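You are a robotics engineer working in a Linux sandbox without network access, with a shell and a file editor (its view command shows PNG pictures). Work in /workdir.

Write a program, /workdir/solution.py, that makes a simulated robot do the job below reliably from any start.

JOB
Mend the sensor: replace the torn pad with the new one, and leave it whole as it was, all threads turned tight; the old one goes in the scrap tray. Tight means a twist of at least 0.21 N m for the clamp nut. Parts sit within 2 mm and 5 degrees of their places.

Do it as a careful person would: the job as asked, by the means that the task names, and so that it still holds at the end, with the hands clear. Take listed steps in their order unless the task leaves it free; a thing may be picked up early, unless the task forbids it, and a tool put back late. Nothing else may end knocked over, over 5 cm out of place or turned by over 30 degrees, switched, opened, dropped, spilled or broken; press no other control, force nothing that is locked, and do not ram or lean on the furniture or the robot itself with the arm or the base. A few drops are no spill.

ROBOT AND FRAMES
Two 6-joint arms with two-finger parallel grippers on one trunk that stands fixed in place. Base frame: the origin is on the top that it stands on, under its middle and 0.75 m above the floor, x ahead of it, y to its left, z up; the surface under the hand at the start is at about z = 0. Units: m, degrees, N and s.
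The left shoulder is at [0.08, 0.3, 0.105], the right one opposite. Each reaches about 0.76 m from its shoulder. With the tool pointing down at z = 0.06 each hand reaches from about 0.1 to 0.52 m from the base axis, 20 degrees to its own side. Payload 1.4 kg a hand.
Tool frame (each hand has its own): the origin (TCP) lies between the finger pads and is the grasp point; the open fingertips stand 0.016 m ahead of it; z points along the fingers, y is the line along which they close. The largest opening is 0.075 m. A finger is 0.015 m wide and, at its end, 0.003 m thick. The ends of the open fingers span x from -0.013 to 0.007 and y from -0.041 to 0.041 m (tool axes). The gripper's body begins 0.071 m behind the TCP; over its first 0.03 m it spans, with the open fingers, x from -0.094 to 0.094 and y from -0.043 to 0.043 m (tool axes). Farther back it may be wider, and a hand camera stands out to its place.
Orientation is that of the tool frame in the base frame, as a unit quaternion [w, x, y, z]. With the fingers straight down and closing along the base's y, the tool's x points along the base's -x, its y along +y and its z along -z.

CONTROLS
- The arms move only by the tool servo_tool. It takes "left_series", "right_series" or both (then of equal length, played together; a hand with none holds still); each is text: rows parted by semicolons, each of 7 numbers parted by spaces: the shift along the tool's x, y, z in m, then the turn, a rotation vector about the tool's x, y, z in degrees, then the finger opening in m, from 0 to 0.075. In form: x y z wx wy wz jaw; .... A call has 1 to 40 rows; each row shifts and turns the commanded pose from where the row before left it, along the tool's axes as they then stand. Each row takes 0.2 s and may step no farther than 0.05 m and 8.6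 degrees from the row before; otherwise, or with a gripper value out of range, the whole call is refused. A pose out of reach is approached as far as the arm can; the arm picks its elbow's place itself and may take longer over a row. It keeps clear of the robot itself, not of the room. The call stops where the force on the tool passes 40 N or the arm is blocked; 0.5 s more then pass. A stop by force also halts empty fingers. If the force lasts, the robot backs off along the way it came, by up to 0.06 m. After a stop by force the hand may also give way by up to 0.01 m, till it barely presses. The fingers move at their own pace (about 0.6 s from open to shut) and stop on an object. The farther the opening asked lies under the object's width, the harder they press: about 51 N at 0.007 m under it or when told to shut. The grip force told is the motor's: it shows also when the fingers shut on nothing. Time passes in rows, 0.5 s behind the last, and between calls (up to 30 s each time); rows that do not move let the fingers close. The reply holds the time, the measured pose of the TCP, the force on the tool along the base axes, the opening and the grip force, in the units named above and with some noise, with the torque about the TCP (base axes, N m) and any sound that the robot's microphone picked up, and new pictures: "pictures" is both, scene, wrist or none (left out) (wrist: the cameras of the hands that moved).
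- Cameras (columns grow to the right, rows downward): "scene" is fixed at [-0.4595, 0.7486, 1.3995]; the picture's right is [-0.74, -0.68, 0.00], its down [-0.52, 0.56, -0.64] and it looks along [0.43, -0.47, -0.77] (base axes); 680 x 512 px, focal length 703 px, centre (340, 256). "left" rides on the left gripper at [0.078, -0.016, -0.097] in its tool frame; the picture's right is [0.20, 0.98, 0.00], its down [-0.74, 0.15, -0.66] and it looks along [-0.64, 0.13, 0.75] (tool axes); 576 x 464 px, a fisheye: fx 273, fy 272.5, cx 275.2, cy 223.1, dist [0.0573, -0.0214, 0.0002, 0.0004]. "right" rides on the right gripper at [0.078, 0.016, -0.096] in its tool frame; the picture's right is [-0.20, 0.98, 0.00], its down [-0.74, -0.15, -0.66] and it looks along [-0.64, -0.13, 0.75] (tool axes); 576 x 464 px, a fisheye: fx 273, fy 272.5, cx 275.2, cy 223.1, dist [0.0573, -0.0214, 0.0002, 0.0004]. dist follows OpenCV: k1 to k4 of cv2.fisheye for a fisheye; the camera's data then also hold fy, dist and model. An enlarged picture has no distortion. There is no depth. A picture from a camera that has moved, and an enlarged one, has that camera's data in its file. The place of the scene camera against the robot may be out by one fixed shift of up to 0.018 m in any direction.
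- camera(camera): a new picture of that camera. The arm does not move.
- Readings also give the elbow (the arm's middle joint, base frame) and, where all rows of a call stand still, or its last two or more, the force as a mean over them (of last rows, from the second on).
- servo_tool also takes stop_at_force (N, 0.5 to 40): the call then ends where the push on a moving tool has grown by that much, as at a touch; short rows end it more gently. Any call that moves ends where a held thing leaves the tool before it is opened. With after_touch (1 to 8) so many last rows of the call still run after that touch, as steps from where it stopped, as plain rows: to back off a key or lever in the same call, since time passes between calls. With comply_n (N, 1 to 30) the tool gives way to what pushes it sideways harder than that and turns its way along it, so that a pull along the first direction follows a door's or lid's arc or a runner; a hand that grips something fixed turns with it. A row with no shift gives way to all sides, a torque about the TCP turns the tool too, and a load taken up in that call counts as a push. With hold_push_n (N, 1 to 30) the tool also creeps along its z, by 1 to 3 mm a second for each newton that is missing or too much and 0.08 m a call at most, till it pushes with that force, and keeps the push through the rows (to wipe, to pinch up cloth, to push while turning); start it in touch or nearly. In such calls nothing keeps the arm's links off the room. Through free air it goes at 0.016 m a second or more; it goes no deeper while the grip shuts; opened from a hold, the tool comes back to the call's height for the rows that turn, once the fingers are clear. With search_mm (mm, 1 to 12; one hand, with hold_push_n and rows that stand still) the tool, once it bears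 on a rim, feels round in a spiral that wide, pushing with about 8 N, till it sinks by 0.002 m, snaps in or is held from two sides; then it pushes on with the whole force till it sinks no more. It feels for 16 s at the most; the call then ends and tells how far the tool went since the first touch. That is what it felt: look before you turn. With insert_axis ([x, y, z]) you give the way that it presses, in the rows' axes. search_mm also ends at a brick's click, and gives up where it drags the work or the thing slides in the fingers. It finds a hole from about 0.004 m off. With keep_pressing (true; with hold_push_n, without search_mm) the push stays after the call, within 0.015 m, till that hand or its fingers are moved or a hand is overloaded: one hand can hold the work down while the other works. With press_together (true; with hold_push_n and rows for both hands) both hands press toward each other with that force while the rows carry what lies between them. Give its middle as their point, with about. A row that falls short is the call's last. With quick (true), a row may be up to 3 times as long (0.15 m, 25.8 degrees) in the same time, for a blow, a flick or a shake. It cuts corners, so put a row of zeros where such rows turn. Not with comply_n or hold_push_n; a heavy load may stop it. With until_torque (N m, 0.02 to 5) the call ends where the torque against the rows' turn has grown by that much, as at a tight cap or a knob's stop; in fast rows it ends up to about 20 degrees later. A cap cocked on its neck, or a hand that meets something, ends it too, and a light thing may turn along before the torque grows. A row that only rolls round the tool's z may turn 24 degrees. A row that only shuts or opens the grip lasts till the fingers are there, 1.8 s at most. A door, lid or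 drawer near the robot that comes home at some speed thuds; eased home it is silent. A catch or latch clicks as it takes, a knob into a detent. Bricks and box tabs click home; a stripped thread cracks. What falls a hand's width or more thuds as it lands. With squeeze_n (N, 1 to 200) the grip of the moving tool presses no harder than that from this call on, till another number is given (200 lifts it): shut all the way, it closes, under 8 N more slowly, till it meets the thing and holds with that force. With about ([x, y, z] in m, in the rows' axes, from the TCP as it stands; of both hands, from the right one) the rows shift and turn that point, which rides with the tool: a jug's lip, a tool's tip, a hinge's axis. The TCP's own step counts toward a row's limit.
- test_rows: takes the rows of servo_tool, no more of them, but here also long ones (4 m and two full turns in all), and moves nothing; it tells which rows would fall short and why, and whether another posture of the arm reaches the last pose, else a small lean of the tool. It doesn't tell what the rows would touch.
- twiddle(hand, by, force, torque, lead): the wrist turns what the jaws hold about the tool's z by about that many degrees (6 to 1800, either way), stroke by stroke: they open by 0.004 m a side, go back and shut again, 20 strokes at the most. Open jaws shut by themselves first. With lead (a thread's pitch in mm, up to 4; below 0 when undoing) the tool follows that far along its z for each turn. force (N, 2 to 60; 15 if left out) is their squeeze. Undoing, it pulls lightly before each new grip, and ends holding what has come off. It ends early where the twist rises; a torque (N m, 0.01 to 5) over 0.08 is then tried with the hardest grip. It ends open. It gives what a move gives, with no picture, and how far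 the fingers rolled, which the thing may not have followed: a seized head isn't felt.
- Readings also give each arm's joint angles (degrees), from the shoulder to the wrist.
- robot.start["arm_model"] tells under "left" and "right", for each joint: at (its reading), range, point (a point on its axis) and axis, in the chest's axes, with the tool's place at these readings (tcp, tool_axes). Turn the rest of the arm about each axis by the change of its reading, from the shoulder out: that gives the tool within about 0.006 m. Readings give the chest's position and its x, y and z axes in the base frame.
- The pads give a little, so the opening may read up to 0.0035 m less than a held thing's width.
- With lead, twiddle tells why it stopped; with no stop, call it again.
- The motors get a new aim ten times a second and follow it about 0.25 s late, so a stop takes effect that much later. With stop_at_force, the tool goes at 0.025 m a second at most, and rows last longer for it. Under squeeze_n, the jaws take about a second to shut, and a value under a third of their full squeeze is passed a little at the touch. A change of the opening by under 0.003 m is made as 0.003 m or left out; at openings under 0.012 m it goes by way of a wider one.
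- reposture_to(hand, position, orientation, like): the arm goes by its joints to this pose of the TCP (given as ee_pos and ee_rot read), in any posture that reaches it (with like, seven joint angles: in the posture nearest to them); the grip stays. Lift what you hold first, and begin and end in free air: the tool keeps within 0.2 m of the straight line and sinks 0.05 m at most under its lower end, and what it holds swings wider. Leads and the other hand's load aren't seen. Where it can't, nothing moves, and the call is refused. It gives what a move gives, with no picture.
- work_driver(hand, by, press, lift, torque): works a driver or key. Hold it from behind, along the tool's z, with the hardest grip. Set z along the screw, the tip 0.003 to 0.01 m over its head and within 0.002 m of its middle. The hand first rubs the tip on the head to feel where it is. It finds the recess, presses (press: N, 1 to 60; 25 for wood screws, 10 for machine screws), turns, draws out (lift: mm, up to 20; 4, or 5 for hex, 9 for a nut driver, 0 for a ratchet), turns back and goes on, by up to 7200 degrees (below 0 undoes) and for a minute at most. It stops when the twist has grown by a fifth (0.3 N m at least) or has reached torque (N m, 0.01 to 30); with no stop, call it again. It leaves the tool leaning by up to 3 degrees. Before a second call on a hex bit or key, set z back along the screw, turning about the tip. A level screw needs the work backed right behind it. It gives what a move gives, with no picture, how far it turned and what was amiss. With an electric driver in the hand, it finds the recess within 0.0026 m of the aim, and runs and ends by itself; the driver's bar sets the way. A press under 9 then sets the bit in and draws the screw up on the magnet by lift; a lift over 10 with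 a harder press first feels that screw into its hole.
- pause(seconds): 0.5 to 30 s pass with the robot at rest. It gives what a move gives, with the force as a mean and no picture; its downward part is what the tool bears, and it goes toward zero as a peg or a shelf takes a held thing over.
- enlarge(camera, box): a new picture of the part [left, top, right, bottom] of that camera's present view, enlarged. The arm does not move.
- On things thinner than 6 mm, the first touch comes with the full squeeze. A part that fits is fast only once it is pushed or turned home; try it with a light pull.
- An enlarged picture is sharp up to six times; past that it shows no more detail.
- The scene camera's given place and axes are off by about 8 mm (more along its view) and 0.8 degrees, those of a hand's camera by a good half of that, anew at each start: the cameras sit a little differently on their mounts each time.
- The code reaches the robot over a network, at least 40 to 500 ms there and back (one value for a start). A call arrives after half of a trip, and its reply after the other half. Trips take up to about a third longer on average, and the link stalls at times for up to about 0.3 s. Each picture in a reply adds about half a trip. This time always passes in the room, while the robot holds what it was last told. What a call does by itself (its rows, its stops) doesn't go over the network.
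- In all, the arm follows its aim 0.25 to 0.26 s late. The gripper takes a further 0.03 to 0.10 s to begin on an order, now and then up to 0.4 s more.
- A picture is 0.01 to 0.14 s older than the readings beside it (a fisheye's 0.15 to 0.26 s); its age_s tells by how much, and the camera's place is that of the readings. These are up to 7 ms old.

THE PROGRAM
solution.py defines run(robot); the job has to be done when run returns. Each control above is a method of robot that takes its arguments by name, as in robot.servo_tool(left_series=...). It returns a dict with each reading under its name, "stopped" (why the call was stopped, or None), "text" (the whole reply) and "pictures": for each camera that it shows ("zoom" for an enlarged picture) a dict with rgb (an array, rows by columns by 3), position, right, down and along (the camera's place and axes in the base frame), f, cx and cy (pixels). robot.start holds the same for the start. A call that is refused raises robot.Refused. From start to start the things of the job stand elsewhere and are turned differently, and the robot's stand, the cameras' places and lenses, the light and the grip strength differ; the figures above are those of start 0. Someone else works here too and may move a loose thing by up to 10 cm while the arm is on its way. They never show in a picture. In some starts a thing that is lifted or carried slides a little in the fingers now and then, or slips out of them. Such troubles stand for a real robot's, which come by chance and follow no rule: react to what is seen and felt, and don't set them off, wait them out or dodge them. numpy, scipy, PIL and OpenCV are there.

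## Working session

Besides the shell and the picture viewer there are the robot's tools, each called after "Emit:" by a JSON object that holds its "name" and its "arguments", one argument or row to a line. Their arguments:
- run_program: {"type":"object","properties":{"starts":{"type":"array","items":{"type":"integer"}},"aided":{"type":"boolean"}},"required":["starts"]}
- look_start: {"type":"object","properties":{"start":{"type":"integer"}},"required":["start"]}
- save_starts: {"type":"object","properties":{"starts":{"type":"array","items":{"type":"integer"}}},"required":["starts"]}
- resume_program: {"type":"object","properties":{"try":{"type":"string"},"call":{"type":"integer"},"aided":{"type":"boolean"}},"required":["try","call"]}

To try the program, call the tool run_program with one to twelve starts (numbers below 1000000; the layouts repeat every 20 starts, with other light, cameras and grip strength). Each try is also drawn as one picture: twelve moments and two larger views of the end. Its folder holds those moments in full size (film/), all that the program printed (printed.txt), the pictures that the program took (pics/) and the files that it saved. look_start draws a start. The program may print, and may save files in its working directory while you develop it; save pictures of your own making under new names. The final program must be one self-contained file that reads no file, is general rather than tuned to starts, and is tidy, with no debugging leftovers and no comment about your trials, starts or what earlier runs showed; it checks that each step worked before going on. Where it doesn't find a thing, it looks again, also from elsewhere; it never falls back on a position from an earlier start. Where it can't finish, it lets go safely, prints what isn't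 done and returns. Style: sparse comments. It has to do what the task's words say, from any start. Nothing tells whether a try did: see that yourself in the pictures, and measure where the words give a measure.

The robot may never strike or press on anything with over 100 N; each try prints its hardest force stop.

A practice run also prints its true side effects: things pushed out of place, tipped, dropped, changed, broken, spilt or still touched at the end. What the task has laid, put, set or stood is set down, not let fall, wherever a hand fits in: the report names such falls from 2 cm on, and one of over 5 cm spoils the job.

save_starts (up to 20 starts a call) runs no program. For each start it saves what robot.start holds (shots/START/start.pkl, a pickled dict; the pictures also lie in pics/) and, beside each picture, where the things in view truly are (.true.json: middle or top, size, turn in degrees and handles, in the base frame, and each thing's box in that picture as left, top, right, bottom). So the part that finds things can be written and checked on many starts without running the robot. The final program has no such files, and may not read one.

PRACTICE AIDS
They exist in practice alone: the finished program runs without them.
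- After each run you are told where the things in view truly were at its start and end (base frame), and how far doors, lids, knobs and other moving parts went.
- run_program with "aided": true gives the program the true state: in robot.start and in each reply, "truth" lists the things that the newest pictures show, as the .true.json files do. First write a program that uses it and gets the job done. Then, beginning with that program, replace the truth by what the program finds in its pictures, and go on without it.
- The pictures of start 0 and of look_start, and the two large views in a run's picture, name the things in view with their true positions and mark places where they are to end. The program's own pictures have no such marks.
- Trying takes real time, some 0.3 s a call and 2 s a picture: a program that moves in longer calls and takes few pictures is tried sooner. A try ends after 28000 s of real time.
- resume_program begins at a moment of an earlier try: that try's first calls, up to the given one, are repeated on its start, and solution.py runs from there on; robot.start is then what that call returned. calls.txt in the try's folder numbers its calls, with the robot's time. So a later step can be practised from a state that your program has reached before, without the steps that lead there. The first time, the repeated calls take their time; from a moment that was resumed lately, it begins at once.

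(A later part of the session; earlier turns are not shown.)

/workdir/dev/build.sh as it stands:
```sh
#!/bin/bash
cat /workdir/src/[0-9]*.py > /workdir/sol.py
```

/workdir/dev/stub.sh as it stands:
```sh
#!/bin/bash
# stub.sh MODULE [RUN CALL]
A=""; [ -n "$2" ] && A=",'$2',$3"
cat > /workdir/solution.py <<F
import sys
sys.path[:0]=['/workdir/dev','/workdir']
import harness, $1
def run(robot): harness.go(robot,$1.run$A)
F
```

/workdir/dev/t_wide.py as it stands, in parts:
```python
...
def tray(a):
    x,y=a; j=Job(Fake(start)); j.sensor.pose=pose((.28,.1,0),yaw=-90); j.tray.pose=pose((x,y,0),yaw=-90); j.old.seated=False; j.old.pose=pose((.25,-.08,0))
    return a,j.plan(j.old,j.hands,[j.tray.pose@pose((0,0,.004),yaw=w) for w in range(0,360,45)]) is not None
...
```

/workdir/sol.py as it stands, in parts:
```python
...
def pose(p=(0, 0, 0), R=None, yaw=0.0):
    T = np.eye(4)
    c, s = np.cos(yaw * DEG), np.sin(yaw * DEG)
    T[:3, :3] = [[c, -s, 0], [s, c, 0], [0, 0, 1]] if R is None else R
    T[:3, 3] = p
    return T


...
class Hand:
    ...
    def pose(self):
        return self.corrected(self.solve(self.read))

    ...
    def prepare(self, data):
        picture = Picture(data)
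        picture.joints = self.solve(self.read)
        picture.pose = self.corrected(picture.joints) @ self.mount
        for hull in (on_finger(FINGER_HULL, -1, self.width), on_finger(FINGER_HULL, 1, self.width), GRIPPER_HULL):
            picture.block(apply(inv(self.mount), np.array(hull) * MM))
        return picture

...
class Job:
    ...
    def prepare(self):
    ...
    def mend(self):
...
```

Emit:
{"name": "resume_program", "arguments": {
  "try": "044_start213",
  "call": 623,
  "aided": true
}}

```text
start 213: the program ran to its end; ended at 1285 s after 19 calls; force stops 0; side effects: none; picture: runs/047_start213/film.png
truly, at the start (base frame, m): touch sensor middle [0.378, -0.008, 0.032], turned -102.0 degrees; pad middle [0.299, 0.254, 0.017], turned -100.0 degrees; clamp frame middle [0.378, -0.008, 0.052], turned -102.0 degrees; clamp nut middle [0.387, 0.037, 0.063], turned -102.0 degrees; clamp nut middle [0.368, -0.053, 0.063], turned -102.0 degrees; torn pad middle [0.378, -0.008, 0.052], turned -102.0 degrees; scrap top [0.406, -0.413, 0.004], turned -102.0 degrees; small white box middle [0.531, 0.301, 0.034], turned -90.0 degrees; scrap tray middle [0.406, -0.413, 0.013], turned -102.0 degrees; kitting board middle [0.306, 0.2, 0.004], turned -108.0 degrees; leaflet middle [0.575, -0.1, 0.133], turned -90.0 degrees; table scale middle [0.33, 0.625, 0.009], turned -90.0 degrees; violet test lamp middle [0.486, -0.636, 0.042], turned 142.0 degrees; test lamp switch middle [0.467, -0.661, 0.03], turned to 7.0 degrees (shut -7.0, open 7.0); mailer box lid middle [0.79, -0.197, 0.075], turned to -0.0 degrees (shut 0.0, open 125.0); red marker box middle [0.615, 0.64, 0.034], turned -76.0 degrees
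truly, at the end (base frame, m): touch sensor middle [0.378, -0.008, 0.032], turned -102.0 degrees; pad middle [0.378, -0.008, 0.052], turned 78.0 degrees; clamp frame middle [0.378, -0.008, 0.052], turned -103.0 degrees; clamp nut middle [0.289, 0.097, 0.008], turned -27.0 degrees; clamp nut middle [0.076, -0.077, 0.014], turned -6.0 degrees; torn pad middle [0.406, -0.414, 0.013], turned 88.0 degrees; scrap top [0.406, -0.413, 0.004], turned -102.0 degrees; scrap tray middle [0.406, -0.413, 0.013], turned -102.0 degrees; table scale middle [0.33, 0.625, 0.009], turned -90.0 degrees; kitting board middle [0.307, 0.2, 0.004], turned -109.0 degrees; leaflet middle [0.575, -0.1, 0.133], turned -90.0 degrees; small white box middle [0.531, 0.301, 0.034], turned -90.0 degrees; violet test lamp middle [0.486, -0.636, 0.042], turned 142.0 degrees; test lamp switch middle [0.467, -0.661, 0.03], turned to 7.0 degrees (shut -7.0, open 7.0)
truly, parts that move: test lamp switch turns from -7 (shut) to 7 (open) degrees: 7 at the start, 7 to 7 on the way, 7 at the end; mailer box lid turns from 0 (shut) to 125 (open) degrees: -0 at the start, -0 to -0 on the way, -0 at the end; table scale tare button slides from 0 (shut) to 2 (open) mm: -0 at the start, -0 to -0 on the way, -0 at the end
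CRASH
```

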